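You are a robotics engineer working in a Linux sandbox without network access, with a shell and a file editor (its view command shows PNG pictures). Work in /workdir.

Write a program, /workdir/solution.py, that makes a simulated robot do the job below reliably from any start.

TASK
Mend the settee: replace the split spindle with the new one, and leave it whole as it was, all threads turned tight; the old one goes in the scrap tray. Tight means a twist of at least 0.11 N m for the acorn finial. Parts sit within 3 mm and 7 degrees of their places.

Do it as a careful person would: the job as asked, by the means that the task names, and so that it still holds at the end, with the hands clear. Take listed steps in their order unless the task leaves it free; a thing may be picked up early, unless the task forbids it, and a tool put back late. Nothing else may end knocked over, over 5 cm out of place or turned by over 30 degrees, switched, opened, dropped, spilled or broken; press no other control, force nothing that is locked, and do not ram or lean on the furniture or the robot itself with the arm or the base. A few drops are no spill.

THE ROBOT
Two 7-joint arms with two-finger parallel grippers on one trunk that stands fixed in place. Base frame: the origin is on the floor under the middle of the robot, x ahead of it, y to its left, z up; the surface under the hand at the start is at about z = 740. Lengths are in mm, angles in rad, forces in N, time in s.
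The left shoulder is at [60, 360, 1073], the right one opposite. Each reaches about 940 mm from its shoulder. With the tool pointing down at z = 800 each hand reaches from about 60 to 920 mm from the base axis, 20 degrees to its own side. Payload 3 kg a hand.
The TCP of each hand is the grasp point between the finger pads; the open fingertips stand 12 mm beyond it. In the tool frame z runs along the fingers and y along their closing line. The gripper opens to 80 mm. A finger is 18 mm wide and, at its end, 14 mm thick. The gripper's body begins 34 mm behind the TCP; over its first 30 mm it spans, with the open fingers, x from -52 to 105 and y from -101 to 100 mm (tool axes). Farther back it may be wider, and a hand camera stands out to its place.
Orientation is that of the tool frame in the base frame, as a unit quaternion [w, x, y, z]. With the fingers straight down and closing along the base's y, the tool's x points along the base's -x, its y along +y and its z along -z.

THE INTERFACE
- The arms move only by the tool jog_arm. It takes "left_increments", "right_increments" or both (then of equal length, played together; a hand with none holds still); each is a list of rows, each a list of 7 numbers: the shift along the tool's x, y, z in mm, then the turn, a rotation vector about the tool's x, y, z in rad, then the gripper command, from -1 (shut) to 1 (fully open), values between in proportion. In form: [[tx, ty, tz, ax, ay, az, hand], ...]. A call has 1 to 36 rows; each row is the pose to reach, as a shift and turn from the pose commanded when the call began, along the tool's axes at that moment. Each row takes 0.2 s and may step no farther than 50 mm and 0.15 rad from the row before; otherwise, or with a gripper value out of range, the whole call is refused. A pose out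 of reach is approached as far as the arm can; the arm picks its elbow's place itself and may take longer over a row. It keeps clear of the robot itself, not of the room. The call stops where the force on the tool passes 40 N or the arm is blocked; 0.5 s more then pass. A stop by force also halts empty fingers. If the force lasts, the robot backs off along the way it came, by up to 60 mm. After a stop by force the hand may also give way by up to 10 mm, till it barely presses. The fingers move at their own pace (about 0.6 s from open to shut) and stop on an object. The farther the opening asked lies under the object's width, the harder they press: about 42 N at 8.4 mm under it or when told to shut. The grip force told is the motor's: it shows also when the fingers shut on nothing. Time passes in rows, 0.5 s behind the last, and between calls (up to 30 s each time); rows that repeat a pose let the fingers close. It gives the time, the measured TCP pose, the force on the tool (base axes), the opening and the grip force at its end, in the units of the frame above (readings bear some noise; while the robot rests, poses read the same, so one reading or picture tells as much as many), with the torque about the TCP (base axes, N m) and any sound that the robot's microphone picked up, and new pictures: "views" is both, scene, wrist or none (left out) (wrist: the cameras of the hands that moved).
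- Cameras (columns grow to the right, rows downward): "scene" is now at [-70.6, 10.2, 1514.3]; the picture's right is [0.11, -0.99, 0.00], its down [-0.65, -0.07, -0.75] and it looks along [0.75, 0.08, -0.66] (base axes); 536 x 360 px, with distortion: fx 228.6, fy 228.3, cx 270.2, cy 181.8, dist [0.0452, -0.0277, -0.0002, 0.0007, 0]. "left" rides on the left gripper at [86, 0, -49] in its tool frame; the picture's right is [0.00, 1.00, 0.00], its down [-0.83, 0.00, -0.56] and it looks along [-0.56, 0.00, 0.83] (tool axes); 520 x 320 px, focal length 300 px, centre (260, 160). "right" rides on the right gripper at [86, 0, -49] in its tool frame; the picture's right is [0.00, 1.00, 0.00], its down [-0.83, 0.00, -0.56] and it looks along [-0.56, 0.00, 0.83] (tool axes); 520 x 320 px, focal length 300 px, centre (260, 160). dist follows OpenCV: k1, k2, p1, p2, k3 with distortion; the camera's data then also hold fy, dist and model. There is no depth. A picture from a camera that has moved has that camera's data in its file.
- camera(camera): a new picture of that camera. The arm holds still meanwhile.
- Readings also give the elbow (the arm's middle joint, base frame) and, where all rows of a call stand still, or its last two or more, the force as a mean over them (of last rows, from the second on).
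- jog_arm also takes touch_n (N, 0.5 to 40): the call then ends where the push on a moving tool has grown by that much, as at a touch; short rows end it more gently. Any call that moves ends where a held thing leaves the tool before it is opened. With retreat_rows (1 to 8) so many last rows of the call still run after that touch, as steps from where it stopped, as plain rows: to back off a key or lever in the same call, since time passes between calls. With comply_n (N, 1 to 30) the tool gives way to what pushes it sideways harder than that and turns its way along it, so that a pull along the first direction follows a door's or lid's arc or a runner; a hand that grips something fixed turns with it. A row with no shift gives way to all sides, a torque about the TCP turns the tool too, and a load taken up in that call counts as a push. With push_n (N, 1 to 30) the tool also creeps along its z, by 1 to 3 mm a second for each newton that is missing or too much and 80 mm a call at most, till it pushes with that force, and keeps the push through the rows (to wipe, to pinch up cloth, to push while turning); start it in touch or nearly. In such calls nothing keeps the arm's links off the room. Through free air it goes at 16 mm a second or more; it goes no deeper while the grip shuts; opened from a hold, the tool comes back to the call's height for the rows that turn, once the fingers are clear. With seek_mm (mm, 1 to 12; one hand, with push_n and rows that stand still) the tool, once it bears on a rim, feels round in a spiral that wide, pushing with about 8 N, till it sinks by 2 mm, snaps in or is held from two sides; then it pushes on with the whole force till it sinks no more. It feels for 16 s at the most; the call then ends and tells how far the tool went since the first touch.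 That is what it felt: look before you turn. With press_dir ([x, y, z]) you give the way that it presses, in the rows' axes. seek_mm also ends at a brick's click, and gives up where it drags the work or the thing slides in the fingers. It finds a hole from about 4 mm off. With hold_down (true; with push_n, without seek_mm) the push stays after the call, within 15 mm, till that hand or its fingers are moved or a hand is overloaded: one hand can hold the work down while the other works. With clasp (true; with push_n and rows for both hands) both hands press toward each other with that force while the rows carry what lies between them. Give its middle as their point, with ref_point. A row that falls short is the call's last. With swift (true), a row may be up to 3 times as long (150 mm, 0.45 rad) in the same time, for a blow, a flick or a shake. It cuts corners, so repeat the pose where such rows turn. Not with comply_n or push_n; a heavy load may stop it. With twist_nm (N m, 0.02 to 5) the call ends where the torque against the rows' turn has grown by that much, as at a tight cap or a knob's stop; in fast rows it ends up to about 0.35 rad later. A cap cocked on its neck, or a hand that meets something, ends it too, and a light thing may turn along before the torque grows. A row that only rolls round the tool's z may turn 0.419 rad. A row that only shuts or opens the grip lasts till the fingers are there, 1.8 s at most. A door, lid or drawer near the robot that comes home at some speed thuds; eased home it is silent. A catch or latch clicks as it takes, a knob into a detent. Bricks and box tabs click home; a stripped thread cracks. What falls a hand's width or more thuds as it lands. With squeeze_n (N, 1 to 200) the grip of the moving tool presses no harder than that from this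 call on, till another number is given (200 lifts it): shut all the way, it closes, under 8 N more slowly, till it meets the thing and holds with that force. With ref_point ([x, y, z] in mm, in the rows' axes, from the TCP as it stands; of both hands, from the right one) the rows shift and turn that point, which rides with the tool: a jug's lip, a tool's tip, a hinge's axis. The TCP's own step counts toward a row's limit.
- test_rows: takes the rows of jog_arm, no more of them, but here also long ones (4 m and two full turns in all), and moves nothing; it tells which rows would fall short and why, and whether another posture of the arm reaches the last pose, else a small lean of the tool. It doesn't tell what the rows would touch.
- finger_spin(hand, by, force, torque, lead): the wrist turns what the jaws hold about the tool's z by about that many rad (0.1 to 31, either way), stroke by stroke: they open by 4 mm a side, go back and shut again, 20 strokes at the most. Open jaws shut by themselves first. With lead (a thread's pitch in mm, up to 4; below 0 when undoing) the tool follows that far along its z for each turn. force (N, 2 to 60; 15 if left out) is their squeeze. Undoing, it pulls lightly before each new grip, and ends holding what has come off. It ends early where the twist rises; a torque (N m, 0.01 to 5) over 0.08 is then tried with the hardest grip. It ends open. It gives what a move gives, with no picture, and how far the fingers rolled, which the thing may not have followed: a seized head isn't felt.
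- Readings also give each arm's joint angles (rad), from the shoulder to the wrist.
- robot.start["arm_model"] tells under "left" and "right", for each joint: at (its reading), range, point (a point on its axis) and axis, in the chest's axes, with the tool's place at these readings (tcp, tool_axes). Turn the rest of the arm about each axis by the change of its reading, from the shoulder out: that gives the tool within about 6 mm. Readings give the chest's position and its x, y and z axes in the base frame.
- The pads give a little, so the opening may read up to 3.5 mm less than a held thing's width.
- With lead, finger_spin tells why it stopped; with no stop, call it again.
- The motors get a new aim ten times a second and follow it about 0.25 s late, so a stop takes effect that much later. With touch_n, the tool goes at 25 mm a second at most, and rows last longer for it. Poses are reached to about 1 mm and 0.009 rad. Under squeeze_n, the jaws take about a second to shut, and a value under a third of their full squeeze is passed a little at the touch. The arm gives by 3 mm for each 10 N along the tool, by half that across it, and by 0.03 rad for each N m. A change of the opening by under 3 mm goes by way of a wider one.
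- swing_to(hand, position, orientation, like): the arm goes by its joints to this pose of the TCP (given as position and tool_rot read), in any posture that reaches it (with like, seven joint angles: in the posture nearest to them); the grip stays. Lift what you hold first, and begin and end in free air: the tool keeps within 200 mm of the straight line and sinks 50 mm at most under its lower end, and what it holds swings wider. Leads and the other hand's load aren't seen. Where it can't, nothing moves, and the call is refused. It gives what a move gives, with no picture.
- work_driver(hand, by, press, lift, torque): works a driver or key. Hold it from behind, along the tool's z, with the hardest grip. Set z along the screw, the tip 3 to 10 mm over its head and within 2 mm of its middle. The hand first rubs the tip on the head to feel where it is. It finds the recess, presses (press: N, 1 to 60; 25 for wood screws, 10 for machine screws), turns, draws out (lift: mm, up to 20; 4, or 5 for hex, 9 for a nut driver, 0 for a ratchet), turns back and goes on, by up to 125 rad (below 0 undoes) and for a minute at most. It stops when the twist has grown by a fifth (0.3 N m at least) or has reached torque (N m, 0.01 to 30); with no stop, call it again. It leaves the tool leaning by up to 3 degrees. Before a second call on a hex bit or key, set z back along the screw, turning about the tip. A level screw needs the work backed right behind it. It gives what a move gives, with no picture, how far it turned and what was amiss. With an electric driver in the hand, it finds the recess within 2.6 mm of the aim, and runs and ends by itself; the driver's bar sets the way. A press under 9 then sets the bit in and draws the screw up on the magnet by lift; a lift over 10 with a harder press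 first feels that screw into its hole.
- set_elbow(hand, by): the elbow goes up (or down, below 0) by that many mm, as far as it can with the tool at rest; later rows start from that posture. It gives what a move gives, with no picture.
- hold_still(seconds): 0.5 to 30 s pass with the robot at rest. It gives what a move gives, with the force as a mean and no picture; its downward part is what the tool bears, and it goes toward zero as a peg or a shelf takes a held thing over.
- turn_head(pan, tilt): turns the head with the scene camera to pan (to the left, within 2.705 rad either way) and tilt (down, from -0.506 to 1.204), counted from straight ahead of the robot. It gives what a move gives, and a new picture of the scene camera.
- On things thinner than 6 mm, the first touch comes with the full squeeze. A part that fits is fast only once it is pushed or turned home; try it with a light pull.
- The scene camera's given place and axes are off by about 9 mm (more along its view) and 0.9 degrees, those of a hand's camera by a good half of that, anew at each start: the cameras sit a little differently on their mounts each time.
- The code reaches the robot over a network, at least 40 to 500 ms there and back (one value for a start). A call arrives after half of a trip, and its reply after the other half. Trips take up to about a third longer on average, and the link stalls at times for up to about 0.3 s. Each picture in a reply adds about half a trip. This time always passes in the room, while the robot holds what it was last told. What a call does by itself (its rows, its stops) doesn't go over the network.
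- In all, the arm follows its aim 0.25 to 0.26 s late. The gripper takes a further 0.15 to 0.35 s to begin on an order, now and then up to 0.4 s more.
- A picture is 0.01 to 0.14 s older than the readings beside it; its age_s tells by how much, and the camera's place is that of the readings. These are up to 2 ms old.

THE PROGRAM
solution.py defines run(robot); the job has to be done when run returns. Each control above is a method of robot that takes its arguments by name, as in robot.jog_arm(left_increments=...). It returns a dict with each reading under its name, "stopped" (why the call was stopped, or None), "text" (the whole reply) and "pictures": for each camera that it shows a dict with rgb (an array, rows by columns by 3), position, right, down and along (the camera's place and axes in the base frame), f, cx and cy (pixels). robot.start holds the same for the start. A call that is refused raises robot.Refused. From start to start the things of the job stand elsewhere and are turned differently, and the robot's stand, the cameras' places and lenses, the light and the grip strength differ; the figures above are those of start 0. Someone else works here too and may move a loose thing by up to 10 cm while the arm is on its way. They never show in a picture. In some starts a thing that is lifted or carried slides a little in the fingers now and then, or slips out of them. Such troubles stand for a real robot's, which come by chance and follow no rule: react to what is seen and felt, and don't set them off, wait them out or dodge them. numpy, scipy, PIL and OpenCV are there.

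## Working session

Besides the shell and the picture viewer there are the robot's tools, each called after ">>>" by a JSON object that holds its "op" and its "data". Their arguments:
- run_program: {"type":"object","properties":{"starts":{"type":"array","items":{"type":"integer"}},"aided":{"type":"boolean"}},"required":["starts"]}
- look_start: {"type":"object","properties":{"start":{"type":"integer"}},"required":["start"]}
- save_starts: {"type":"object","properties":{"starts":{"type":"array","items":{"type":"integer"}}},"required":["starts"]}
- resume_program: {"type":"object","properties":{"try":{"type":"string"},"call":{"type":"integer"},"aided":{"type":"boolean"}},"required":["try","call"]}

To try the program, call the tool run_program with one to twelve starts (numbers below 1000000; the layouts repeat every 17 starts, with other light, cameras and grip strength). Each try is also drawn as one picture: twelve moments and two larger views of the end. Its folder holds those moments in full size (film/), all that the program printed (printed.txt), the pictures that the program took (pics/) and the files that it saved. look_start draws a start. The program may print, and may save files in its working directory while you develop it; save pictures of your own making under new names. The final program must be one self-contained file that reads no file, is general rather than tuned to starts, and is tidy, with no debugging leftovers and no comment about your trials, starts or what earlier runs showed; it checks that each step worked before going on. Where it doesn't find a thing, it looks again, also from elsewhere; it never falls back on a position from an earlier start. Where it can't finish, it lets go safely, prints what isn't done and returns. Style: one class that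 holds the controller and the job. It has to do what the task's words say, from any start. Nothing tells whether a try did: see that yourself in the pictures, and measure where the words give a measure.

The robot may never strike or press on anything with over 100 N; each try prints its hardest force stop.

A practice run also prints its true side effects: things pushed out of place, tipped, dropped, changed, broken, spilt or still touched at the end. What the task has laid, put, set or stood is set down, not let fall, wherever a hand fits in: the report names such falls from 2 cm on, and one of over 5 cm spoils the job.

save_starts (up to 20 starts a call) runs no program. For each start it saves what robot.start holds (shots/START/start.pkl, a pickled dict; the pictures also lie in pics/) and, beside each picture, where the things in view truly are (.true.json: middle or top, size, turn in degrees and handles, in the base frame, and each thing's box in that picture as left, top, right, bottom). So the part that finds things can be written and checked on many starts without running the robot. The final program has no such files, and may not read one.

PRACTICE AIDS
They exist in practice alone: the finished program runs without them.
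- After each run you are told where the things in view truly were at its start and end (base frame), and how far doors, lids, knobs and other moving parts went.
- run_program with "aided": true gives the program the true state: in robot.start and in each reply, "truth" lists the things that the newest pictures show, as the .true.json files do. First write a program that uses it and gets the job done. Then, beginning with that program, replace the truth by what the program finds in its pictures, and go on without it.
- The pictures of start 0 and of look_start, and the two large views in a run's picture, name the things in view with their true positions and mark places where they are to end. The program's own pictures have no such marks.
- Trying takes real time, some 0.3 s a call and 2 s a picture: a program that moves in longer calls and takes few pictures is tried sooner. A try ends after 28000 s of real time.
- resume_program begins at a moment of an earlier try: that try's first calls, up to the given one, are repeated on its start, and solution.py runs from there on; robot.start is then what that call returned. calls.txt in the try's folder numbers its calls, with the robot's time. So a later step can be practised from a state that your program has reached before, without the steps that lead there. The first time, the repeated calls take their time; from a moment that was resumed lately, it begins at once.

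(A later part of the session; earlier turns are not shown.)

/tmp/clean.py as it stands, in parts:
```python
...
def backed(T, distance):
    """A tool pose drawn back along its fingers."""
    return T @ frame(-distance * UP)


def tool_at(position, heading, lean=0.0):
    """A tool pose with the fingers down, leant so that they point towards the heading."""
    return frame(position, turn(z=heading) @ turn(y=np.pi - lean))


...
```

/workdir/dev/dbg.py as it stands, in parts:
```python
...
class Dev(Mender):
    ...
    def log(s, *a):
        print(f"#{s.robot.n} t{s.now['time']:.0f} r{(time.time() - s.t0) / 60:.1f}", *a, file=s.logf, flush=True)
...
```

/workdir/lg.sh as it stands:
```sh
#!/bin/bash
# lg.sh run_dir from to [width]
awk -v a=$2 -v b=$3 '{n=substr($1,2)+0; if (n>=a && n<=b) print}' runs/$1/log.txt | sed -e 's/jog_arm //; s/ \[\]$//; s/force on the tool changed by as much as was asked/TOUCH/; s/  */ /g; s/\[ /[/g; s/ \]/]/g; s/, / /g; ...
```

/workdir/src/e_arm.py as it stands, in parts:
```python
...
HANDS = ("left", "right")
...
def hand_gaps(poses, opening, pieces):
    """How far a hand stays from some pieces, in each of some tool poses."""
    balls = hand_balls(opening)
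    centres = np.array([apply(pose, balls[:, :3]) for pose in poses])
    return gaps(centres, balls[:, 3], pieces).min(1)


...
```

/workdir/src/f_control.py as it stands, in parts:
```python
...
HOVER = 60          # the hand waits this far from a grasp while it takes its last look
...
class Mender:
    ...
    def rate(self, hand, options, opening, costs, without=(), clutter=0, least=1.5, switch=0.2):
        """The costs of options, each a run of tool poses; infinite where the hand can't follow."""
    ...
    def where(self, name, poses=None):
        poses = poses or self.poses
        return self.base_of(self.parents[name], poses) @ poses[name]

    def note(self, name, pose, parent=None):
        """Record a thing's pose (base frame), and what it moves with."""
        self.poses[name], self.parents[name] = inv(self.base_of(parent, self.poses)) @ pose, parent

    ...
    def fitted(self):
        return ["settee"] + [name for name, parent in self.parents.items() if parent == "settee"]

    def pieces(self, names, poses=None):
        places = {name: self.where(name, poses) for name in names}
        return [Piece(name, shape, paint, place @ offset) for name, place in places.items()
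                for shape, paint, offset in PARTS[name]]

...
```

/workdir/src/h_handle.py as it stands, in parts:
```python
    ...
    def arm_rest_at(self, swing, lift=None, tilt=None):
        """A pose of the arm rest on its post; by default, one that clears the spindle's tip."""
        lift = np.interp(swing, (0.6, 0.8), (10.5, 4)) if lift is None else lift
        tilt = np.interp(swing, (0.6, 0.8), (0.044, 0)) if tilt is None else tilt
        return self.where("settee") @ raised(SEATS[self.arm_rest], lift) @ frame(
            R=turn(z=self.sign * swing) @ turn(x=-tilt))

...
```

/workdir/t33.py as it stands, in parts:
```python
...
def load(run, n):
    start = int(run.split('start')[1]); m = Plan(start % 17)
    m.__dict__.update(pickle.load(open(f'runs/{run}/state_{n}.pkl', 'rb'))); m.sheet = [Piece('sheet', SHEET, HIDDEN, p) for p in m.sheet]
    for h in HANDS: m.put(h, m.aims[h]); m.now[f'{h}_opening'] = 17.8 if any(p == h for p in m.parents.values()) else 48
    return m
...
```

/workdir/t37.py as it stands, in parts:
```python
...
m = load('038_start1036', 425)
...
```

```bash
cd /workdir && grep -n "=====\|TROUBLE" runs/043_start108/log.txt | cut -c1-200; ls runs/043_start108/pics | grep png | tr '\n' ' '; cat show.py; cat src/d_vision.py
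```

```text
19:#37 t97 r1.4 ===== find the parts state saved
37:#85 t196 r3.6 ===== ease the far finial state saved
80:#155 t366 r12.2 ===== take the near finial off state saved
87:#171 t398 r12.8 TROUBLE: RuntimeError('the right arm rest slipped out of the fingers') ['swing_arm_rest_out', 'swing_arm_rest', 'carry', 'check_hold']
88:#171 t398 r12.8 ===== TROUBLE state saved
104:#204 t478 r14.5 ===== swing the arm rest aside state saved
127:#239 t548 r15.6 ===== put the split spindle in the scrap tray state saved
152:#268 t601 r16.4 ===== fit the new spindle state saved
165:#293 t651 r17.8 ===== put the arm rest back state saved
177:#308 t678 r18.1 ===== press the crest rail down state saved
233:#374 t830 r26.3 ===== screw the near finial on state saved
253:#413 t910 r30.0 ===== tighten the far finial state saved
254:#413 t910 r30.0 ===== put the settee back state saved
257:#417 t917 r30.1 ===== check the settee state saved
258:#418 t923 r30.2 ===== take the hands clear state saved
000_left.png 000_right.png 000_scene.png 004_scene.png 005_left.png 006_right.png 009_left.png 011_left.png 014_left.png 017_left.png 019_left.png 023_right.png 026_right.png 028_right.png 031_right.png 035_right.png 039_right.png 043_right.png 046_right.png 048_right.png 051_right.png 053_right.png 057_right.png 070_right.png 073_right.png 078_left.png 088_right.png 107_left.png 110_left.png 112_left.png 117_right.png 126_left.png 183_right.png 185_right.png 188_right.png 190_right.png 192_right.png 195_right.png 209_right.png 212_right.png 215_right.png 217_right.png 222_left.png 239_left.png 242_left.png 247_right.png 264_right.png 273_right.png 276_right.png 279_right.png 284_left.png 293_left.png 298_left.png 308_left.png 310_left.png 314_right.png 326_right.png 334_right.png 336_right.png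 340_right.png 350_right.png 352_right.png 355_right.png 369_right.png 374_right.png 392_left.png 422_right.png 424_right.png 426_right.png 430_left.png 439_right.png 463_left.png 465_left.png 467_left.png from lib import *
class Off(Mender):
    def __init__(s, shot):
        s.poses, s.parents, s.hand, s._tool = dict(shot['poses']), dict(shot['parents']), shot['hand'], shot['tool']
        s.table = 740.; s.holder=None; s.sheet=[]
    def tool(s, hand): return s._tool
def shots(run): return pickle.load(open(f'/workdir/runs/{run}/shots.pkl','rb'))
def draw(shot, poses=None, scale=2, overlay=True):
    m = Off(shot)
    if poses: m.poses = poses
    v = view_of(shot); img = cv2.resize(shot['view']['rgb'], None, fx=scale, fy=scale, interpolation=cv2.INTER_CUBIC)[..., ::-1].copy()
    if overlay and m.parents:
        v = m.mounted([v])[0]
        e, sh, px, nm, ow, sg = outline(v, m.others([]))
        for p in px: cv2.circle(img, tuple(int(round(c)) for c in (p + .5) * scale), 1, (0, 0, 255), -1)
    cv2.putText(img, str(shot['n']), (5, 20), 0, 0.7, (0, 255, 0), 2)
    return img
def sheet(imgs, cols, name):
    h = max(i.shape[0] for i in imgs); w = max(i.shape[1] for i in imgs)
    out = np.zeros((h * -(-len(imgs) // cols), w * cols, 3), np.uint8)
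    for k, i in enumerate(imgs): out[k // cols * h:k // cols * h + i.shape[0], k % cols * w:k % cols * w + i.shape[1]] = i
    cv2.imwrite(f'/workdir/v/{name}.png', out)
if __name__ == '__main__':
    S = shots(sys.argv[1]); ns = [int(a) for a in sys.argv[2].split(',')]
    scale = float(sys.argv[3]) if len(sys.argv) > 3 else 1.5
    sheet([draw(min(S, key=lambda s: abs(s['n'] - n)), scale=scale, overlay=len(sys.argv) < 5) for n in ns], 2 if scale > 1.2 else 3, 'show')
# ---------------------------------------------------------------------------- pictures

View = namedtuple("View", "camera rgb tone cues pose focal centre dist blinds")


def colour_cues(rgb):
    """Maps, from 0 to 1, of blue, yellow, wood, paper, dark lines, bare table and all but that."""
    rgb = cv2.GaussianBlur(rgb, (0, 0), 0.7) + 8
    greyish = np.ptp(rgb, axis=2) < 0.3 * rgb.max(2)
    cast = np.median(unit(rgb[greyish]), axis=0) if greyish.any() else np.ones(3)
    red, green, blue = np.moveaxis(rgb / cast, 2, 0)
    chroma = (blue - red) / (blue + red)
    light = rgb.mean(2)
    bright = np.log(light / np.median(light))
    shade = 1 - light / cv2.morphologyEx(light, cv2.MORPH_CLOSE, np.ones((17, 17)))
    busy = np.max([np.abs(chroma) / 0.06, shade / 0.12, np.abs(bright) / 0.45], axis=0)
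    cues = {"blue": (chroma - 0.07) / 0.09,
            "yellow": np.minimum(-chroma - 0.25, (green - blue) / (green + blue) - 0.17) / 0.1,
            "wood": (-chroma - 0.08) / 0.12,
            "paper": np.minimum(bright / 0.5, 2 - np.abs(chroma) / 0.08),
            "dark": shade / 0.5,
            "bare": 2 - busy,
            "busy": busy - 1}
    return {name: np.clip(cue, 0, 1).astype(np.float32) for name, cue in cues.items()}


def make_view(camera, picture, blinds=()):
    """A picture with its camera's data; blinds are pieces that block the sight."""
    rgb = picture["rgb"].astype(np.float32)
    axes = np.column_stack([picture["right"], picture["down"], picture["along"]])
    return View(camera, rgb, rgb[..., 2] - rgb[..., 0], colour_cues(rgb),
                frame(picture["position"], Rotation.from_matrix(axes).as_matrix()),
                np.array([picture["f"], picture.get("fy", picture["f"])]),
                np.array([picture["cx"], picture["cy"]]) - 0.5,
                np.array(picture.get("dist", np.zeros(5)), float), list(blinds))


def project(view, points):
    """The pixels of points; those behind the camera fall far outside the picture."""
    local = (np.asarray(points, float) - view.pose[:3, 3]) @ view.pose[:3, :3]
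    flat = local[..., :2] / np.maximum(local[..., 2:], 1e-3)
    if view.dist.any():
        r2 = np.minimum((flat ** 2).sum(-1, keepdims=True), 2.5)
        flat = flat * (1 + view.dist[0] * r2 + view.dist[1] * r2 ** 2 + view.dist[4] * r2 ** 3)
    return flat * view.focal + view.centre


def rays(view, pixels):
    """The directions in which pixels look."""
    flat = (np.asarray(pixels, float).reshape(-1, 2) - view.centre) / view.focal
    if view.dist.any():
        flat = cv2.undistortPoints(flat[:, None], np.eye(3), view.dist)[:, 0]
    return np.column_stack([flat, np.ones(len(flat))]) @ view.pose[:3, :3].T


def in_picture(view, pixels, border=0):
    rows, columns = view.tone.shape
    return ((pixels >= border) & (pixels <= np.array([columns, rows]) - 1 - border)).all(-1)


def sample(image, pixels):
    return ndimage.map_coordinates(image, [pixels[..., 1], pixels[..., 0]], order=1, mode="nearest")


def first_hits(eye, ways, pieces):
    """For each ray, the number of the piece that it meets first (or -1), and how far along."""
    which, depth = np.full(len(ways), -1), np.full(len(ways), np.inf)
    for number, piece in enumerate(pieces):
        R = piece.pose[:3, :3]
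        local = ways @ R + 1e-12
        start = np.broadcast_to((eye - piece.pose[:3, 3]) @ R, local.shape)
        a, b = (piece.shape.low - start) / local, (piece.shape.high - start) / local
        enter, leave = np.minimum(a, b).max(1), np.maximum(a, b).min(1)
        near = np.flatnonzero((enter < leave) & (enter > 0) & (enter < depth))
        along = enter[near, None] + (leave - enter)[near, None] * np.linspace(0, 1, 20)
        inside = piece.shape.holds(start[near, None] + along[..., None] * local[near, None])
        met = np.where(inside, along, np.inf).min(1)
        nearer = met < depth[near]
        which[near[nearer]], depth[near[nearer]] = number, met[nearer]
    return which, depth


@lru_cache(None)
def body_of(name):
    return vertices([Piece(name, *part) for part in PARTS[name]])


def right_way_up(name, grasp):
    """A grasp on a part; the end of a spindle that is nearer the fingertips counts as its foot."""
    return frame(R=turn(x=np.pi)) @ grasp if "spindle" in name and grasp[2, 2] > 0 else grasp


def attitudes(name):
    """How a turned part can rest on a level surface: the height of its origin, and its turn."""
    tilts, headings = (FINIAL_TILTS, COMPASS) if "finial" in name else ((0, np.pi / 2), COMPASS / 2)
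    turns = [np.eye(3)] + [turn(z=a) @ turn(y=tilt) for tilt, a in product(tilts[1:], headings)]
    return [(-(body_of(name) @ R[2]).min(), R) for R in turns]


def touchdowns(name, grasp, ways):
    """Tool poses, one for each (heading, lean), in which a held part touches down on the origin."""
    poses = [tool_at((0, 0, 0), *way) for way in ways]
    bodies = [apply(pose @ inv(grasp), body_of(name)) for pose in poses]
    return np.array([frame(-np.append(body.mean(0)[:2], body[:, 2].min())) @ pose
                     for pose, body in zip(poses, bodies)])


def vertices(pieces):
    return np.vstack([apply(piece.pose, piece.shape.rings.reshape(-1, 3)) for piece in pieces])


def covered(view, pieces):
    """A mask of the pixels that the pieces and the view's blinds cover, with a small margin."""
    mask = np.zeros(view.tone.shape, np.uint8)
    for piece in list(pieces) + view.blinds:
        corners = vertices([piece])
        if ((corners - view.pose[:3, 3]) @ view.pose[:3, 2]).min() > 1:
            hull = cv2.convexHull(np.clip(project(view, corners), -9e3, 9e3).astype(np.int32))
            cv2.fillConvexPoly(mask, hull, 1)
    return cv2.dilate(mask, np.ones((9, 9))) > 0


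def sweep(views, marks, places, turns, known=()):
    """The best score of the marks at each place, and the turn that gives it.

    Pixels covered by the known pieces have no say.
    """
    sums = np.zeros((2, len(marks), len(turns), len(places)), np.float32)
    for view in views:
        free = np.pad(~covered(view, known), 1)
        for m, (cue, _, points) in enumerate(marks):
            maps = np.array([np.pad(view.cues[cue], 1) * free, free])
            for t, R in enumerate(turns):
                pixels = project(view, places + (points @ R.T)[:, None]) + 1.5
                column, row = np.clip(pixels, 0, np.array(free.shape[::-1]) - 1).astype(int).T
                sums[:, m, t] += maps[:, row, column].mean(2)
    scores = np.tensordot([weight for _, weight, _ in marks], sums[0] / (sums[1] + 0.3), 1)
    return scores.max(0), np.array(turns)[scores.argmax(0)]


def peaks(views, marks, places, turns, known=(), count=1):
    """The best scores of a sweep, well apart from each other, each with its pose."""
    scores, best_turns = sweep(views, marks, places, turns, known)
    found = []
    for _ in range(count):
        k = scores.argmax()
        found.append((scores[k], frame(places[k], best_turns[k])))
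        scores[norm(places - places[k], axis=1) < 50] = -np.inf
    return found


def rim_edges(piece, eye):
    """The mesh edges that lie on a piece's outline, as pairs of vertex numbers."""
    rings = piece.shape.rings
    eye = (eye - piece.pose[:3, 3]) @ piece.pose[:3, :3]
    normals = np.cross(np.roll(rings, -1, 1)[:-1] - rings[:-1], rings[1:] - rings[:-1])
    faces = np.vstack([eye[2] < rings[:1, :, 2], ((eye - rings[:-1]) * normals).sum(-1) > 0,
                       eye[2] > rings[-1:, :, 2]])
    number = np.arange(rings[..., 0].size).reshape(rings.shape[:2])
    around = faces[:-1] != faces[1:]
    upward = (faces != np.roll(faces, 1, 1))[1:-1]
    return np.vstack([np.column_stack([number[around], np.roll(number, -1, 1)[around]]),
                      np.column_stack([number[:-1][upward], number[1:][upward]])])


def outline(view, pieces, spacing=2.5):
    """Points on the model's visible colour edges.

    Each has its mesh edge, its share along that, its pixel, the outward normal there,
    the number of its piece, and the sign of the step in tone from outside to inside.
    """
    eye = view.pose[:3, 3]
    starts = np.cumsum([0] + [piece.shape.rings[..., 0].size for piece in pieces])
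    found = [rim_edges(piece, eye) + start for piece, start in zip(pieces, starts)]
    edges = np.vstack(found)
    owner = np.repeat(np.arange(len(pieces)), [len(part) for part in found])
    corners = vertices(pieces)
    span = np.diff(project(view, corners[edges]), axis=1)[:, 0]
    total = np.cumsum(np.minimum(norm(span, axis=1), 900))
    marks = np.arange(spacing / 2, total[-1], spacing)
    k = np.searchsorted(total, marks)
    share = ((total[k] - marks) / np.diff(total, prepend=0)[k])[:, None]
    pixels = project(view, corners[edges[k, 0]] * share + corners[edges[k, 1]] * (1 - share))
    keep = in_picture(view, pixels, 4)
    k, share, pixels = k[keep], share[keep], pixels[keep]
    normals = unit(span[k]) @ [[0, 1], [-1, 0]]
    beside = pixels + np.array([-3.0, -0.8, 0.8, 3.0])[:, None, None] * normals
    scene = list(pieces) + view.blinds
    hits = first_hits(eye, rays(view, beside), scene)[0].reshape(4, -1)
    flip = hits[1] != owner[k]
    normals[flip], hits[:, flip] = -normals[flip], hits[::-1, flip]
    paint = np.array([piece.paint for piece in scene] + [PLAIN])[hits]
    keep = ((hits[1] == owner[k]) & (paint[1] != paint[2]) & (paint != HIDDEN).all(0)
            & (paint[0] == paint[1]) & (paint[2] == paint[3]))
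    return (edges[k][keep], share[keep], pixels[keep], normals[keep], owner[k][keep],
            np.sign(paint[1] - paint[2])[keep])


def edge_offsets(view, pixels, normals, signs, reach):
    """How far out along each normal the expected step in tone lies, and how strong it is."""
    steps = np.arange(-reach - 3, reach + 3.1, 0.5)
    line = pixels[:, None] + steps[:, None] * normals[:, None]
    across = (normals @ [[0, 1], [-1, 0]])[:, None]
    tone = sum(sample(view.tone, line + side * across) for side in (-1, 0, 1)) / 3
    slope = -2 * signs[:, None] * ndimage.gaussian_filter1d(tone, 1.6, axis=1, order=1)
    merit = slope * np.exp(-0.5 * (steps / reach) ** 2)
    k = merit[:, 6:-6].argmax(1) + 6
    before, peak, after = (slope[np.arange(len(k)), k + side] for side in (-1, 0, 1))
    shift = np.clip(0.5 * (before - after) / np.minimum(before - 2 * peak + after, -1e-6), -1, 1)
    real = peak + 0.05 * np.abs(peak) >= np.maximum(before, after)
    return steps[k] + 0.5 * shift, np.where(real, peak, 0)


Fit = namedtuple("Fit", "x found expected")


def fit_model(build, spread, reaches):
    """Find the numbers x, each within about its spread of 0, for which the model matches.

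    build(x) gives the pieces and the views.  The result counts, for each name of a piece,
    the outline points that were expected and those that were found.
    """
    def misfits(x):
        pieces, views = build(x)
        corners, out = vertices(pieces), []
        for view, (edges, share, normals, seen) in zip(views, matches):
            points = corners[edges[:, 0]] * share + corners[edges[:, 1]] * (1 - share)
            out.append(((project(view, points) - seen) * normals).sum(1))
        return np.concatenate(out)

    x = np.zeros(len(spread))
    for reach in reaches:
        (pieces, views), matches, strengths, names = build(x), [], [], []
        for view in views:
            edges, share, pixels, normals, owner, signs = outline(view, pieces)
            offset, strength = edge_offsets(view, pixels, normals, signs, reach)
            matches.append((edges, share, normals, pixels + offset[:, None] * normals))
            strengths.extend(strength)
            names.extend(pieces[number].name for number in owner)
        trust = np.clip((np.array(strengths) - 2.5) / 8, 0, 1)
        for _ in range(3):
            miss = misfits(x)
            slopes = np.column_stack([misfits(x + 0.01 * step) - miss
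                                      for step in np.diag(spread)]) / 0.01
            weight = trust / (1 + (miss / (0.3 * reach)) ** 2) / (0.5 * reach) ** 2
            x = x - spread * np.linalg.solve((slopes.T * weight) @ slopes + np.eye(len(x)),
                                             slopes.T @ (weight * miss) + x / spread)
    good = (np.array(strengths) > 3.5) & (np.abs(misfits(x)) < 1.5)
    return Fit(x, Counter(name for name, found in zip(names, good) if found), Counter(names))


def match(fit, *names):
    """The share of the named things' outline that was found."""
    return sum(fit.found[name] for name in names) / (sum(fit.expected[name] for name in names) + 5)
```

```bash
cd /workdir; ./lg.sh 043_start108 155 204 260; ./lg.sh 043_start108 262 300 260; python3 - <<'E'
import cv2, numpy as np
def crop(r,n,x0,y0,w=200,h=200,f=4):
    i=cv2.imread(f'runs/{r}/pics/{n}.png')[y0:y0+h,x0:x0+w]
    return cv2.resize(i,None,fx=f,fy=f,interpolation=cv2.INTER_CUBIC)
cv2.imwrite('/tmp/m.png',np.hstack([crop('042_start108','295_right',170,120),crop('043_start108','326_right',170,120)]))
E
```

```text
#155 t366 r12.2 search_part 3v right finial 0.9s [(0.73 array([461. 68. 762.]))]
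#155 t366 r12.2 refit 3v 0.2s settee 0.68 | right finial [460.9 70.3 758.3] m0.97/150
#155 t366 r12.2 ===== take the near finial off state saved
#157 t371 r12.3 refit 1v 0.3s settee 0.95 | settee [661.8 -82.9 739.4] r[-0. -0. -109.4] m0.96/338
#159 t374 r12.3 refit 2v 0.6s settee 0.92 | settee [661.7 -82.8 739.4] r[-0. -0. -109.4] m0.91/730 | crest rail d[0. 0. -0.2] r[-0. -0.1 0.] m0.94/245 | right bobbin d[0. 0. 0.3] m0.93/80 | right arm rest d[-0.2 -0.2 0.3] r[-0.2 -0.9 -0.2] m0.92/83 | left fini
#162 t380 r12.4 refit 1v 0.3s settee 0.89 | settee [661.8 -82.7 739.4] r[-0. -0. -109.4] m0.89/399 | right arm rest d[-0.3 0.1 -0.7] r[-0.5 -0.5 -0.2] m0.94/99
#167 t388 r12.5 right [593.9 -167.9 883.7] F [-0.2 0.0 0.8] T [0.0 -0.02 0.0] op 44.1 w1.58 
#170 t393 r12.6 right [593.2 -169.5 882.2] F [0.3 0.0 0.2] T [0.0 -0.02 0.01] op 25.3 w1.58 
#171 t398 r12.8 right [588.6 -198.3 895.1] F [-0.8 -0.8 -0.6] T [0.02 -0.03 -0.01] op 0.0 w1.10 row 21 (right held thing left the tool
#171 t398 r12.8 TROUBLE: RuntimeError('the right arm rest slipped out of the fingers') ['swing_arm_rest_out' 'swing_arm_rest' 'carry' 'check_hold']
#171 t398 r12.8 ===== TROUBLE state saved
#173 t403 r12.9 right [584.4 -199.3 956.8] F [-0.6 0.0 0.5] T [-0.01 -0.04 -0.02] op 36.0 w1.09 
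#175 t405 r13.0 refit 1v 0.3s settee 0.69 | settee [661.8 -83.4 739.4] r[-0. -0. -109.4] m0.91/356
#177 t411 r13.0 refit 2v 0.7s settee 0.96 | settee [661.6 -83.2 739.4] r[-0. -0. -109.6] m0.96/594 | crest rail d[-0. 0. 5.9] r[-0. -2.9 0.] m0.91/167 | right bobbin d[0. 0. 1.8] m0.89/98 | right arm rest d[1.2 0. 3.9] r[0.2 -0.1 11.7] m0.36/99 | left finial d
#177 t411 r13.2 likeliest right arm rest 0.6 0.4 0.3 0.4 0.3 0.5 0.6 0.9 0.9 0.9 0.6 0.5 0.3 0.2 0.3 0.2 0.2 0.2 0.2 0.2 0.1 0.1 0.1
#177 t411 r13.2 refit 2v 0.6s settee 0.96 | settee [661.6 -83.3 739.4] r[-0. -0. -109.6] m0.97/597 | crest rail d[-0. 0. 5.9] r[-0. -2.9 0.] m0.90/167 | right bobbin d[0. 0. 2.1] m0.92/114 | right arm rest d[-0. 0.3 1.2] r[5.9 -0.7 15.4] m0.94/93 | left finial
#179 t428 r13.4 refit 1v 0.3s settee 0.95 | settee [661.7 -83.2 739.4] r[-0. -0. -109.4] m0.96/357
#181 t432 r13.4 refit 2v 0.6s settee 0.92 | settee [661.7 -83.1 739.4] r[-0. -0. -109.4] m0.91/761 | crest rail d[0. 0. 5.7] r[-0. -2.9 0.] m0.93/202 | right bobbin d[0. 0. 1.6] m0.92/97 | right arm rest d[-0. 0.2 0.8] r[5.7 -0.8 15.4] m0.93/83 | left finial d
#183 t437 r13.5 route 2 legs 0.2s
#186 t444 r13.6 refit 1v 0.4s settee 0.83 | settee [660.9 -82.9 739.4] r[-0. -0. -109.3] m0.82/550 | right arm rest d[-0.1 0.7 0.1] r[5.2 -0.5 15.2] m0.91/80
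#191 t452 r13.7 left [603.7 -190.6 877.8] F [0.4 0.3 0.9] T [-0.01 0.01 0.02] op 43.9 w-2.27 
#196 t459 r13.8 left [604.5 -190.3 878.3] F [0.6 0.4 0.4] T [0.03 0.02 0.07] op 25.6 w-2.26 
#197 t467 r14.2 left [612.8 -226.4 887.7] F [-0.9 0.2 -0.2] T [-0.03 0.0 0.03] op 25.6 w-2.48 
#198 t469 r14.3 left [614.2 -227.0 883.3] F [-1.3 0.6 0.1] T [0.0 0.0 0.0] op 25.6 w-2.47 
#202 t474 r14.5 refit 1v 0.3s settee 0.93 | settee [661.3 -83.4 739.4] r[-0. -0. -109.2] m0.96/373
#204 t478 r14.5 refit 2v 0.9s settee 0.93 | settee [661.3 -83.3 739.4] r[-0. -0. -109.3] m0.92/956 | crest rail d[-0. 0. 5.6] r[0. -2.8 0.] m0.93/267 | right bobbin d[0. 0. 1.9] m0.89/99 | right arm rest d[0.2 0.8 0.2] r[4. 3.5 51.2] m0.94/144 | left finial d[
#204 t478 r14.5 ===== swing the arm rest aside state saved
#262 t592 r16.2 left [589.0 -168.0 853.0] F [1.2 1.2 6.6] T [0.04 -0.02 0.0] op 17.7 w-1.69 
#266 t598 r16.4 refit 1v 0.4s settee 0.72 | settee [661. -83.1 739.4] r[-0. -0. -109.5] m0.93/370
#268 t601 r16.4 refit 2v 0.9s settee 0.93 | settee [660.8 -83. 739.4] r[-0. -0. -109.6] m0.93/914 | crest rail d[0.2 0. -0.] r[0. -0.1 0.] m0.91/254 | right bobbin d[0. 0. 0.3] m0.93/82 | right arm rest d[-0. 1.2 -0.6] r[-0.6 1.7 51.6] m0.95/142 | left finial 
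#268 t601 r16.4 ===== fit the new spindle state saved
#272 t612 r16.5 refit 1v 0.3s settee 0.94 | settee [661.5 -83.3 739.4] r[-0. -0. -109.7] m0.94/189 | right arm rest d[-0.7 0.5 -0.8] r[-0.8 1. 51.5] m0.91/73
#277 t620 r16.6 right [599.1 -235.2 881.5] F [-0.3 0.5 0.5] T [-0.01 0.0 0.02] op 44.0 w0.38 
#280 t624 r16.6 right [599.7 -235.7 882.0] F [-1.7 0.7 -0.2] T [0.01 -0.02 -0.01] op 25.1 w0.36 
#281 t632 r17.1 right [592.2 -174.7 897.6] F [-1.0 -0.2 -2.8] T [0.04 0.18 -0.05] op 25.1 w1.42 
#282 t634 r17.2 right [593.8 -171.0 898.1] F [0.3 -0.9 -1.9] T [0.02 0.11 -0.06] op 25.1 w1.47 
#283 t634 r17.2 refit 1v 0.4s settee 0.93 | right arm rest [-75.4 -0.5 14.4] r[124.5 -124.4 -7.] m0.72/13 | settee [662.2 -84.9 739.4] r[-0. -0. -109.3] m0.93/261 | new spindle [105. -40. 107.] r[0.1 -0.1 0.] m0.80/20
#284 t636 r17.3 right [593.7 -172.1 897.7] F [0.6 0.3 -1.3] T [0.03 0.04 0.0] op 25.1 w1.46 
#285 t637 r17.4 right [593.6 -171.8 896.6] F [0.2 -0.4 -0.3] T [0.02 0.0 -0.04] op 25.1 w1.47 
#286 t638 r17.4 right [593.8 -172.0 895.6] F [0.1 -0.3 -0.2] T [-0.01 0.01 0.04] op 25.1 w1.47 
#287 t642 r17.6 right [593.7 -171.3 882.4] F [1.0 0.6 -0.2] T [0.01 0.04 -0.01] op 25.1 w1.52 row 13 (right TOUCH
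#291 t647 r17.7 refit 1v 0.4s settee 0.90 | settee [662.3 -84.8 739.4] r[-0. -0. -109.] m0.95/351
#293 t651 r17.8 refit 2v 0.7s settee 0.92 | settee [662.2 -84.7 739.4] r[-0. -0. -109.1] m0.90/767 | crest rail d[-0. 0. 5.9] r[0. -2.9 0.] m0.94/227 | right bobbin d[0. 0. 0.1] m0.95/107 | right arm rest d[-0.1 0.1 0.2] r[-0. -0.2 -0.4] m0.86/68 | left finial
#293 t651 r17.8 ===== put the arm rest back state saved
#294 t655 r17.8 right [554.3 -213.2 1017.0] F [-0.1 -0.4 0.2] T [-0.01 0.01 0.01] op 0.1 w0.53 
#296 t658 r17.8 refit 1v 0.3s settee 0.98 | settee [662.9 -84.8 739.4] r[-0. -0. -109.] m0.97/149
#297 t660 r17.9 right [678.3 -169.6 1014.8] F [-0.2 -0.4 -0.3] T [-0.02 0.01 -0.01] op 0.1 w-0.12 
#298 t661 r17.9 right [677.0 -168.0 1013.4] F [0.2 0.5 0.2] T [0.0 0.03 0.0] op 0.1 w-0.12 
#299 t662 r17.9 right [676.1 -167.8 1014.7] F [-0.6 -0.6 0.6] T [0.0 0.02 -0.01] op 0.1 w-0.11 
#300 t663 r17.9 right [676.4 -167.8 1014.1] F [0.1 0.4 -0.2] T [-0.01 0.02 0.01] op 0.1 w-0.11 
```

View /tmp/m.png

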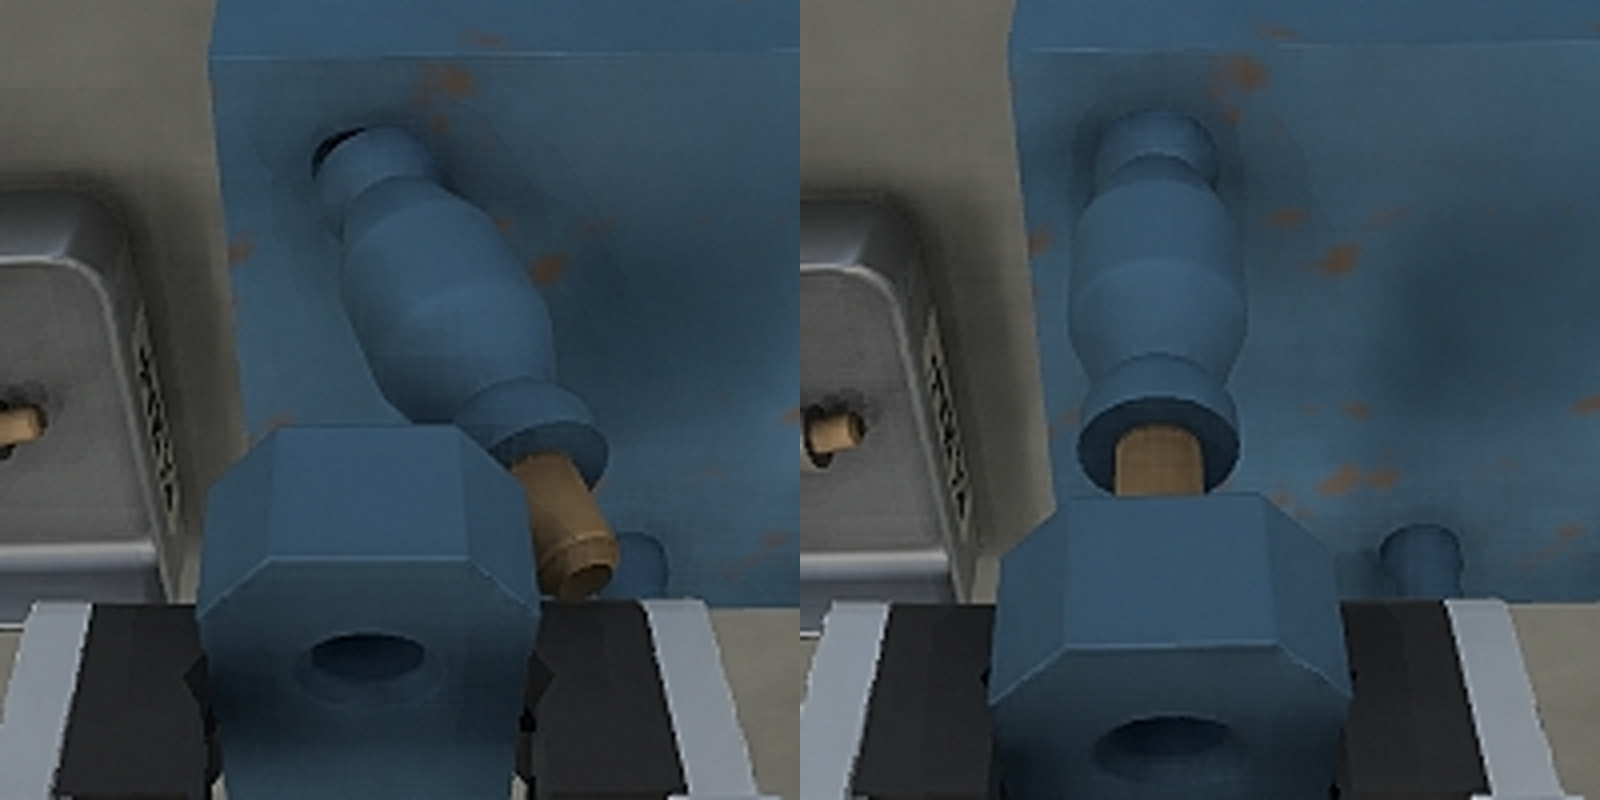

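```bash
cd /workdir && python3 - <<'E'
import cv2, numpy as np
def crop(n,x0=150,y0=60,w=230,h=260,f=2):
    i=cv2.imread(f'runs/042_start108/pics/{n}.png')[y0:y0+h,x0:x0+w]
    return cv2.resize(i,None,fx=f,fy=f,interpolation=cv2.INTER_CUBIC)
N=['316_right','335_right','353_right','373_right','388_right','408_right','420_right','428_left']
cv2.imwrite('/tmp/m.png',np.vstack([np.hstack([crop(n) for n in N[k:k+4]]) for k in (0,4)]))
E
sed -n 330,440p runs/042_start108/calls.txt | awk '{printf "%s:%s ", $1, substr($4,1,3)}'; echo; cat runs/042_start108/pics/295_right.json | head -c 900; echo; for r in runs/039_start9* runs/041_start105[0-3]; do tail -1 $r/log.txt | cut -c1-60; done; cat lib.py; cat t37.py
```

```text
330:jog 331:jog 332:jog 333:jog 334:jog 335:jog 336:swi 337:cam 338:swi 339:cam 340:jog 341:swi 342:cam 343:jog 344:jog 345:jog 346:jog 347:jog 348:jog 349:jog 350:jog 351:jog 352:jog 353:jog 354:jog 355:swi 356:cam 357:swi 358:cam 359:jog 360:swi 361:cam 362:jog 363:jog 364:jog 365:jog 366:jog 367:jog 368:jog 369:jog 370:jog 371:jog 372:swi 373:cam 374:swi 375:cam 376:swi 377:jog 378:swi 379:swi 380:cam 381:jog 382:jog 383:jog 384:jog 385:jog 386:jog 387:jog 388:jog 389:jog 390:jog 391:swi 392:swi 
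{"position": [510.8, -145.5, 937.4], "right": [0.3348, 0.9423, 0.0054], "down": [0.7433, -0.2676, 0.6132], "along": [0.5791, -0.2013, -0.7899], "f": 299.8, "cx": 260.0, "cy": 160.0, "age_s": 0.047}
#360 t657 r20.5 ===== take the hands clear state saved
#376 t712 r21.0 ===== take the hands clear state saved
#423 t825 r24.1 ===== take the hands clear state saved
#379 t759 r24.4 ===== take the hands clear state saved
#420 t758 r23.0 ===== take the hands clear state saved
#369 t702 r21.8 ===== take the hands clear state saved
#386 t759 r22.7 ===== take the hands clear state saved
#508 t985 r25.7 ===== take the hands clear state saved
#503 t1024 r24.7 ===== take the hands clear state saved
#503 t1130 r27.4 ===== take the hands clear state saved
#582 t1199 r28.5 ===== take the hands clear state saved
import pickle,sys,time,glob,json,os
exec(''.join(open(f).read() for f in sorted(glob.glob('/workdir/src/*.py'))))
np.set_printoptions(precision=2,suppress=True,linewidth=170)
def truth(s):
    T={}
    for f in glob.glob(f'/workdir/shots/{s}/pics/*.true.json'):
        for t in json.load(open(f))['things']:
            if t['name']=='spindle' and t['centre'][2]>800: continue
            T[t['name']]=t
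    return T
def view_of(shot):
    d = dict(shot['view']); rgb = d['rgb'].astype(np.float32)
    d.update(rgb=rgb, tone=rgb[..., 2] - rgb[..., 0], cues=colour_cues(rgb))
    if d['camera'] != 'scene camera':
        half = shot['opening'] / 2
        d['blinds'] = [Piece("finger", plank((-12, 12), (side * (half - 2), side * (half + 32)), (-45, 14)), HIDDEN, shot['tool']) for side in (-1, 1)]
    return View(**d)
from t33 import *
m = load('038_start1036', 425)
G = ((72, 0.2), (76, 0.1), (70, 0.3), (79, 0), (70, 0.42), (62, 0.42), (60, 0.55), (85, 0.1), (88, 0.1), (54, 0.65), (50, 0.75))
print(G)
for first in np.arange(0, 0.95, 0.06):
    m.note(m.arm_rest, m.arm_rest_at(first, 0 if first == 0 or first > 0.22 else 10, 0), 'settee')
    path = np.array([m.arm_rest_at(first, tilt=0), *map(m.arm_rest_at, np.linspace(first, 0, 10))])
    spindles = [name for name in m.fitted() if "spindle" in name]
    grasps = [tool_at((0, -out, 7 + 2 * lean), np.pi / 2, lean) for out, lean in G]
    poses = m.where(m.arm_rest) @ np.array(grasps)
    runs = [[backed(pose, HOVER), *path @ grasp] for pose, grasp in zip(poses, grasps)]
    out = []
    for op in (44, 36):
        clear = hand_gaps(poses, op, m.pieces(spindles)) > 1
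        ok = np.isfinite([m.rate(h, runs, op, 0.0, without=[m.arm_rest, *spindles]) for h in HANDS]).any(0)
        out.append(''.join('#' if c and o else 'c' if o else '.' for c, o in zip(clear, ok)))
    print(round(first, 2), out)
```

View /tmp/m.png

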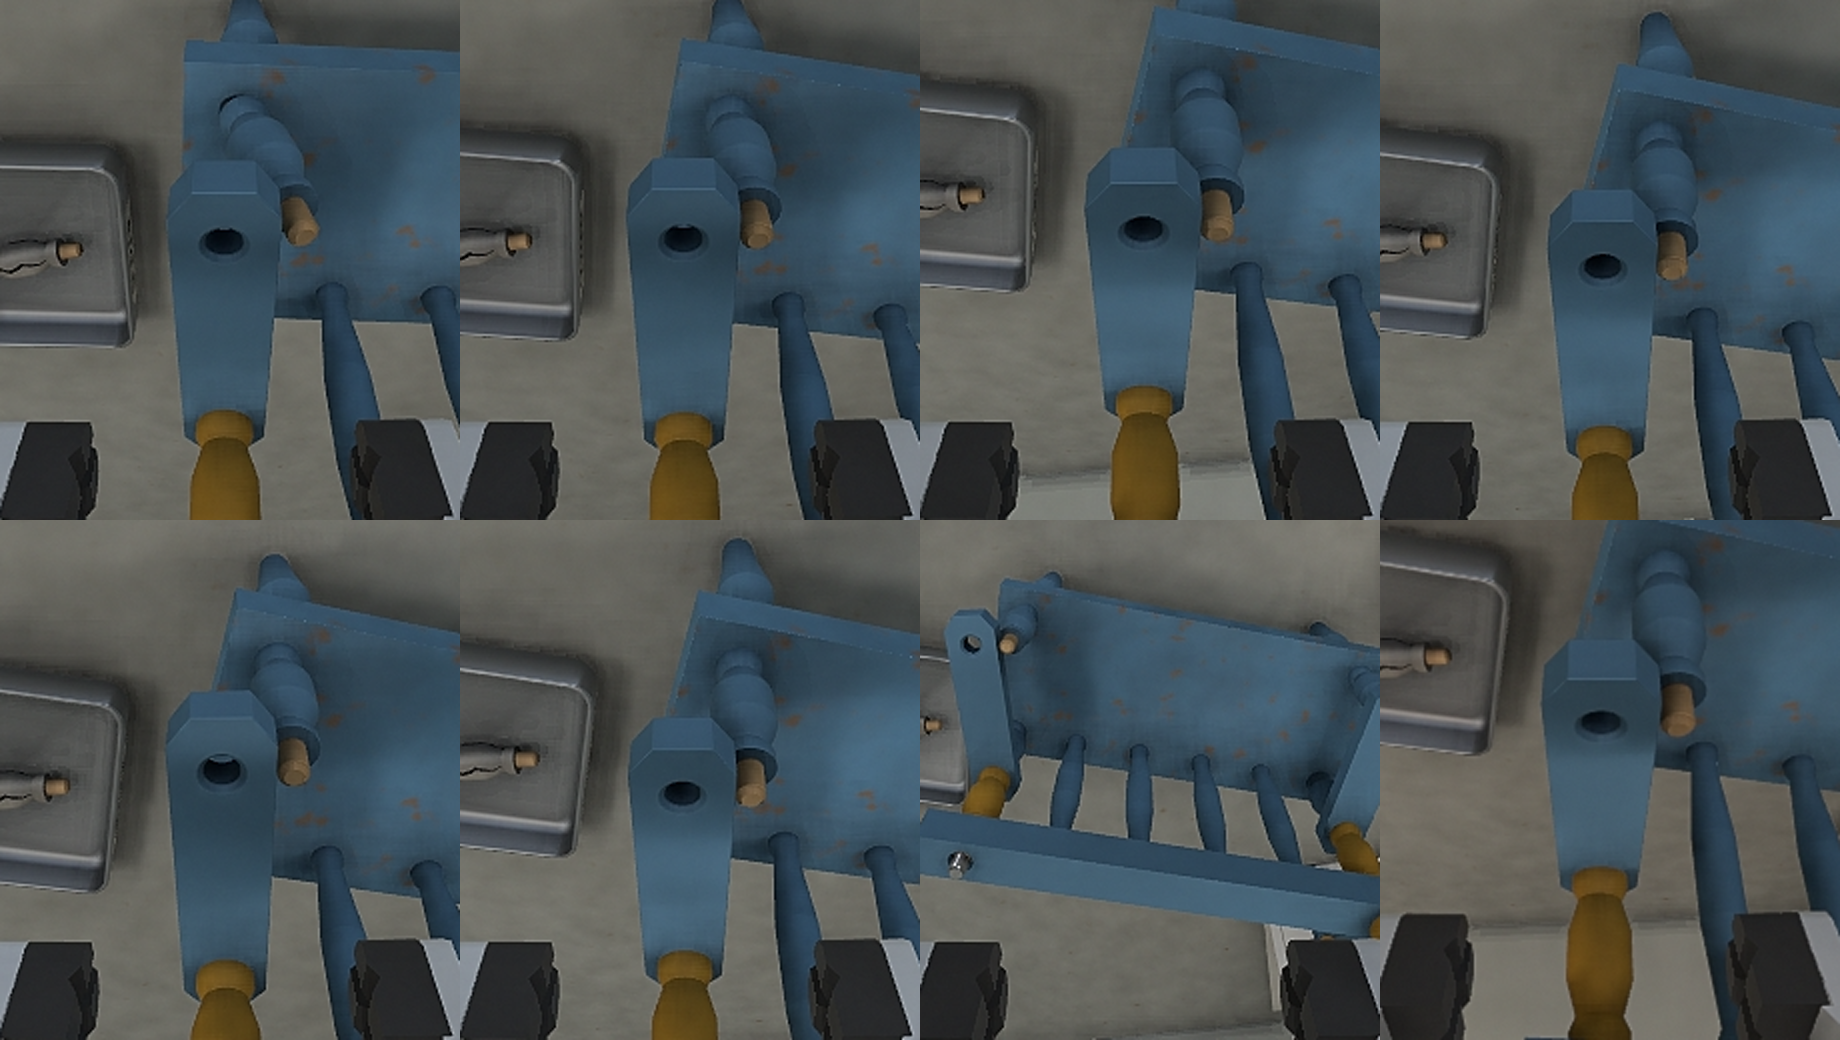

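```bash
cd /workdir && cat t33.py | head -30; cat > t41.py <<'E'
from t33 import *
import re
def state_at(run, tag):
    for l in open(f'runs/{run}/log.txt'):
        if f'===== {tag} state' in l: return int(l.split()[0][1:])
G = ((72, 0.2), (76, 0.1), (70, 0.3), (79, 0), (70, 0.42), (62, 0.42), (60, 0.55), (64, 0.3), (85, 0.1), (88, 0.1), (92,0.1))
if __name__ == '__main__':
  for run in sys.argv[1:]:
    m = load(run, state_at(run, 'fit the new spindle')); out = []
    for first in (0, 0.1, 0.17, 0.24, 0.3, 0.36, 0.42, 0.5):
        m.note(m.arm_rest, m.arm_rest_at(first, 0 if first == 0 or first > 0.22 else 10, 0), 'settee')
        path = np.array([m.arm_rest_at(first, tilt=0), *map(m.arm_rest_at, np.linspace(first, 0, 10))])
        spindles = [name for name in m.fitted() if "spindle" in name]
        grasps = [tool_at((0, -out, 7 + 2 * lean), np.pi / 2, lean) for out, lean in G]
        poses = m.where(m.arm_rest) @ np.array(grasps)
        runs = [[backed(pose, HOVER), *path @ grasp] for pose, grasp in zip(poses, grasps)]
        clear = np.min([hand_gaps(poses, op, m.pieces(spindles)) for op in (44, 26)], 0) > 1
        ok = np.isfinite([m.rate(h, runs, 44, 0.0, without=[m.arm_rest, *spindles]) for h in HANDS]).any(0)
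        out.append(''.join('#' if c and o else 'c' if o else '.' for c, o in zip(clear, ok)))
    print(run.ljust(14), int(run.split('start')[1]) % 17, ' '.join(out), flush=True)
E
nproc; ls -d runs/039_* runs/041_* runs/043_* | sed 's/runs\///' | OMP_NUM_THREADS=1 xargs -P 2 -n 6 python3 t41.py 2>&1 | tail -30
```

```text
from plan import *
def load(run, n):
    start = int(run.split('start')[1]); m = Plan(start % 17)
    m.__dict__.update(pickle.load(open(f'runs/{run}/state_{n}.pkl', 'rb'))); m.sheet = [Piece('sheet', SHEET, HIDDEN, p) for p in m.sheet]
    for h in HANDS: m.put(h, m.aims[h]); m.now[f'{h}_opening'] = 17.8 if any(p == h for p in m.parents.values()) else 48
    return m
def explore(m, name, opening):
    place = m.where(name); L = inv(m.where('settee')) @ place
    print(name, place[:3, 3], 'local', L[:3, 3], 'axis', L[:3, 2], 'sheet', m.sheet[0].pose[:3, 3], len(m.clutter.get(name, ())))
    leans = [-1.0, -0.85, -0.7, -0.4, 0, 0.25, 0.45, 0.7, 0.85, 1.0]
    for hand in HANDS:
        m.hand = hand
        poses = [tool_at(m.foot_of(name) + 17.5 * UP, *w) for w in lattice(heading_of(place[:3, 2]) + COMPASS, leans)]
        for op in opening:
            runs = [[backed(pose, d) for d in (HOVER, 30, 0)] for pose in poses]
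            r = m.rate(hand, runs, op, 0.0, [name]).reshape(16, -1)
            ease = m.solve(hand, poses)[1].reshape(16, -1)
            print(hand, op, 'reach', (ease > 0.12).sum(), 'ok', [(int(a * 22.5), leans[b]) for a, b in zip(*np.nonzero(np.isfinite(r)))])
if __name__ == '__main__':
    explore(load('037_start1022', 491), 'new spindle', (33, 50, 80))
    explore(load('037_start1027', 469), 'new spindle', (33, 50, 80))
    explore(load('037_start1029', 341), 'new spindle', (33, 50, 80))
    explore(load('037_start1021', 515), 'right finial', (42, 49))
2
039_start94    9 ########### ########### #c#c####### ccccc###ccc ccccc##ccc# cccccc#ccc# cccccccccc# cccccccc###
039_start100   15 ########### ########### cc#c####c## ccccc###ccc ccccc##ccc# cccccc#ccc# cccccccccc# cccccccc###
039_start95    10 ########### ########### #c#c####### ccccc###ccc ccccc##ccc# cccccc#ccc# cccccccccc# cccccccc###
039_start101   16 ######.#### ####.#.#### #c#c.#.#### cccc.#.#ccc cccc.#.ccc# cccc.c.ccc# cccc.c.ccc# cccc.c.c###
039_start96    11 ########### ########### #c#c####### ccccc###ccc ccccc#.ccc# cccccc.ccc# cccccc.ccc# cccccc.c###
039_start102   0 ########### ########### cc#c####c## ccccc###ccc ccccc##ccc# cccccc#ccc# ccccccccc## cccccccc###
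039_start97    12 ########### ########### #c#c####### ccccc###ccc ccccc##ccc# cccccc#ccc# cccccc.ccc# cccccc.c###
039_start103   1 ########### ########### cc#c####c## ccccc###ccc ccccc##ccc# cccccc#ccc# ccccccccc## cccccccc###
039_start98    13 ########### ########### #c#c####### ccccc###ccc ccccc##ccc# cccccc#ccc# cccccccccc# cccccccc###
039_start107   5 ########### ########### cc#c####c## ccccc###ccc ccccc##ccc# cccccc#ccc# cccccccccc# cccccccc###
039_start99    14 ######.#### ######.#### cc#c##.#c## ccccc#.#ccc ccccc#.ccc# cccccc.ccc# cccccc.cc## cccccc.c###
039_start93    8 ########### ########### #c#c####### ccccc###ccc ccccc##ccc# cccccc#ccc# cccccccccc# cccccccc###
041_start1050  13 ########### ########### cc#c####c## ccccc##cccc ccccc##ccc# cccccc#ccc# cccccccccc# cccccccc###
041_start1056  2 ######.#### ########### cc#c####c## ccccc###ccc ccccc##ccc# cccccc#ccc# cccccccccc# cccccccc###
041_start1051  14 ######.#### ######.#### #c#c##.#### ccccc#.#ccc ccccc#.ccc# cccccc.ccc# cccccc.ccc# cccccc.c###
041_start1057  3 ########### ########### #c#c##.#### ccccc#.#ccc ccccc#.ccc# cccccc.ccc# cccccc.ccc# cccc.c.c###
041_start1052  15 ########### ########### #c#c####### ccccc###ccc ccccc##ccc# cccccc#ccc# cccccccccc# cccccccc###
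041_start1058  4 ########### ########### #c#c####### ccccc###ccc ccccc##ccc# cccccc#ccc# cccccc.ccc# cccccc.c###
041_start1053  16 ######.#### ######.#### #c#c##.#### ccccc#.#ccc ccccc#.ccc# ccccc#.ccc# cccccc.ccc# cccccc.c###
041_start1059  5 ########### ########### #c#c####### ccccc###ccc ccccc##ccc# cccccc#ccc# ccccccccc## cccccccc###
041_start1054  0 ########### ########### #c#c####### ccccc###ccc ccccc##ccc# cccccc#ccc# ccccccccc## cccccccc###
043_start108   6 ########### ########### cc#c####### ccccc###ccc ccccc##ccc# cccccc#ccc# ccccccccc## cccccccc###
041_start1055  1 ########### ########### #c#c####### ccccc###ccc ccccc##ccc# cccccc#ccc# ccccccccc## cccccccc###
```

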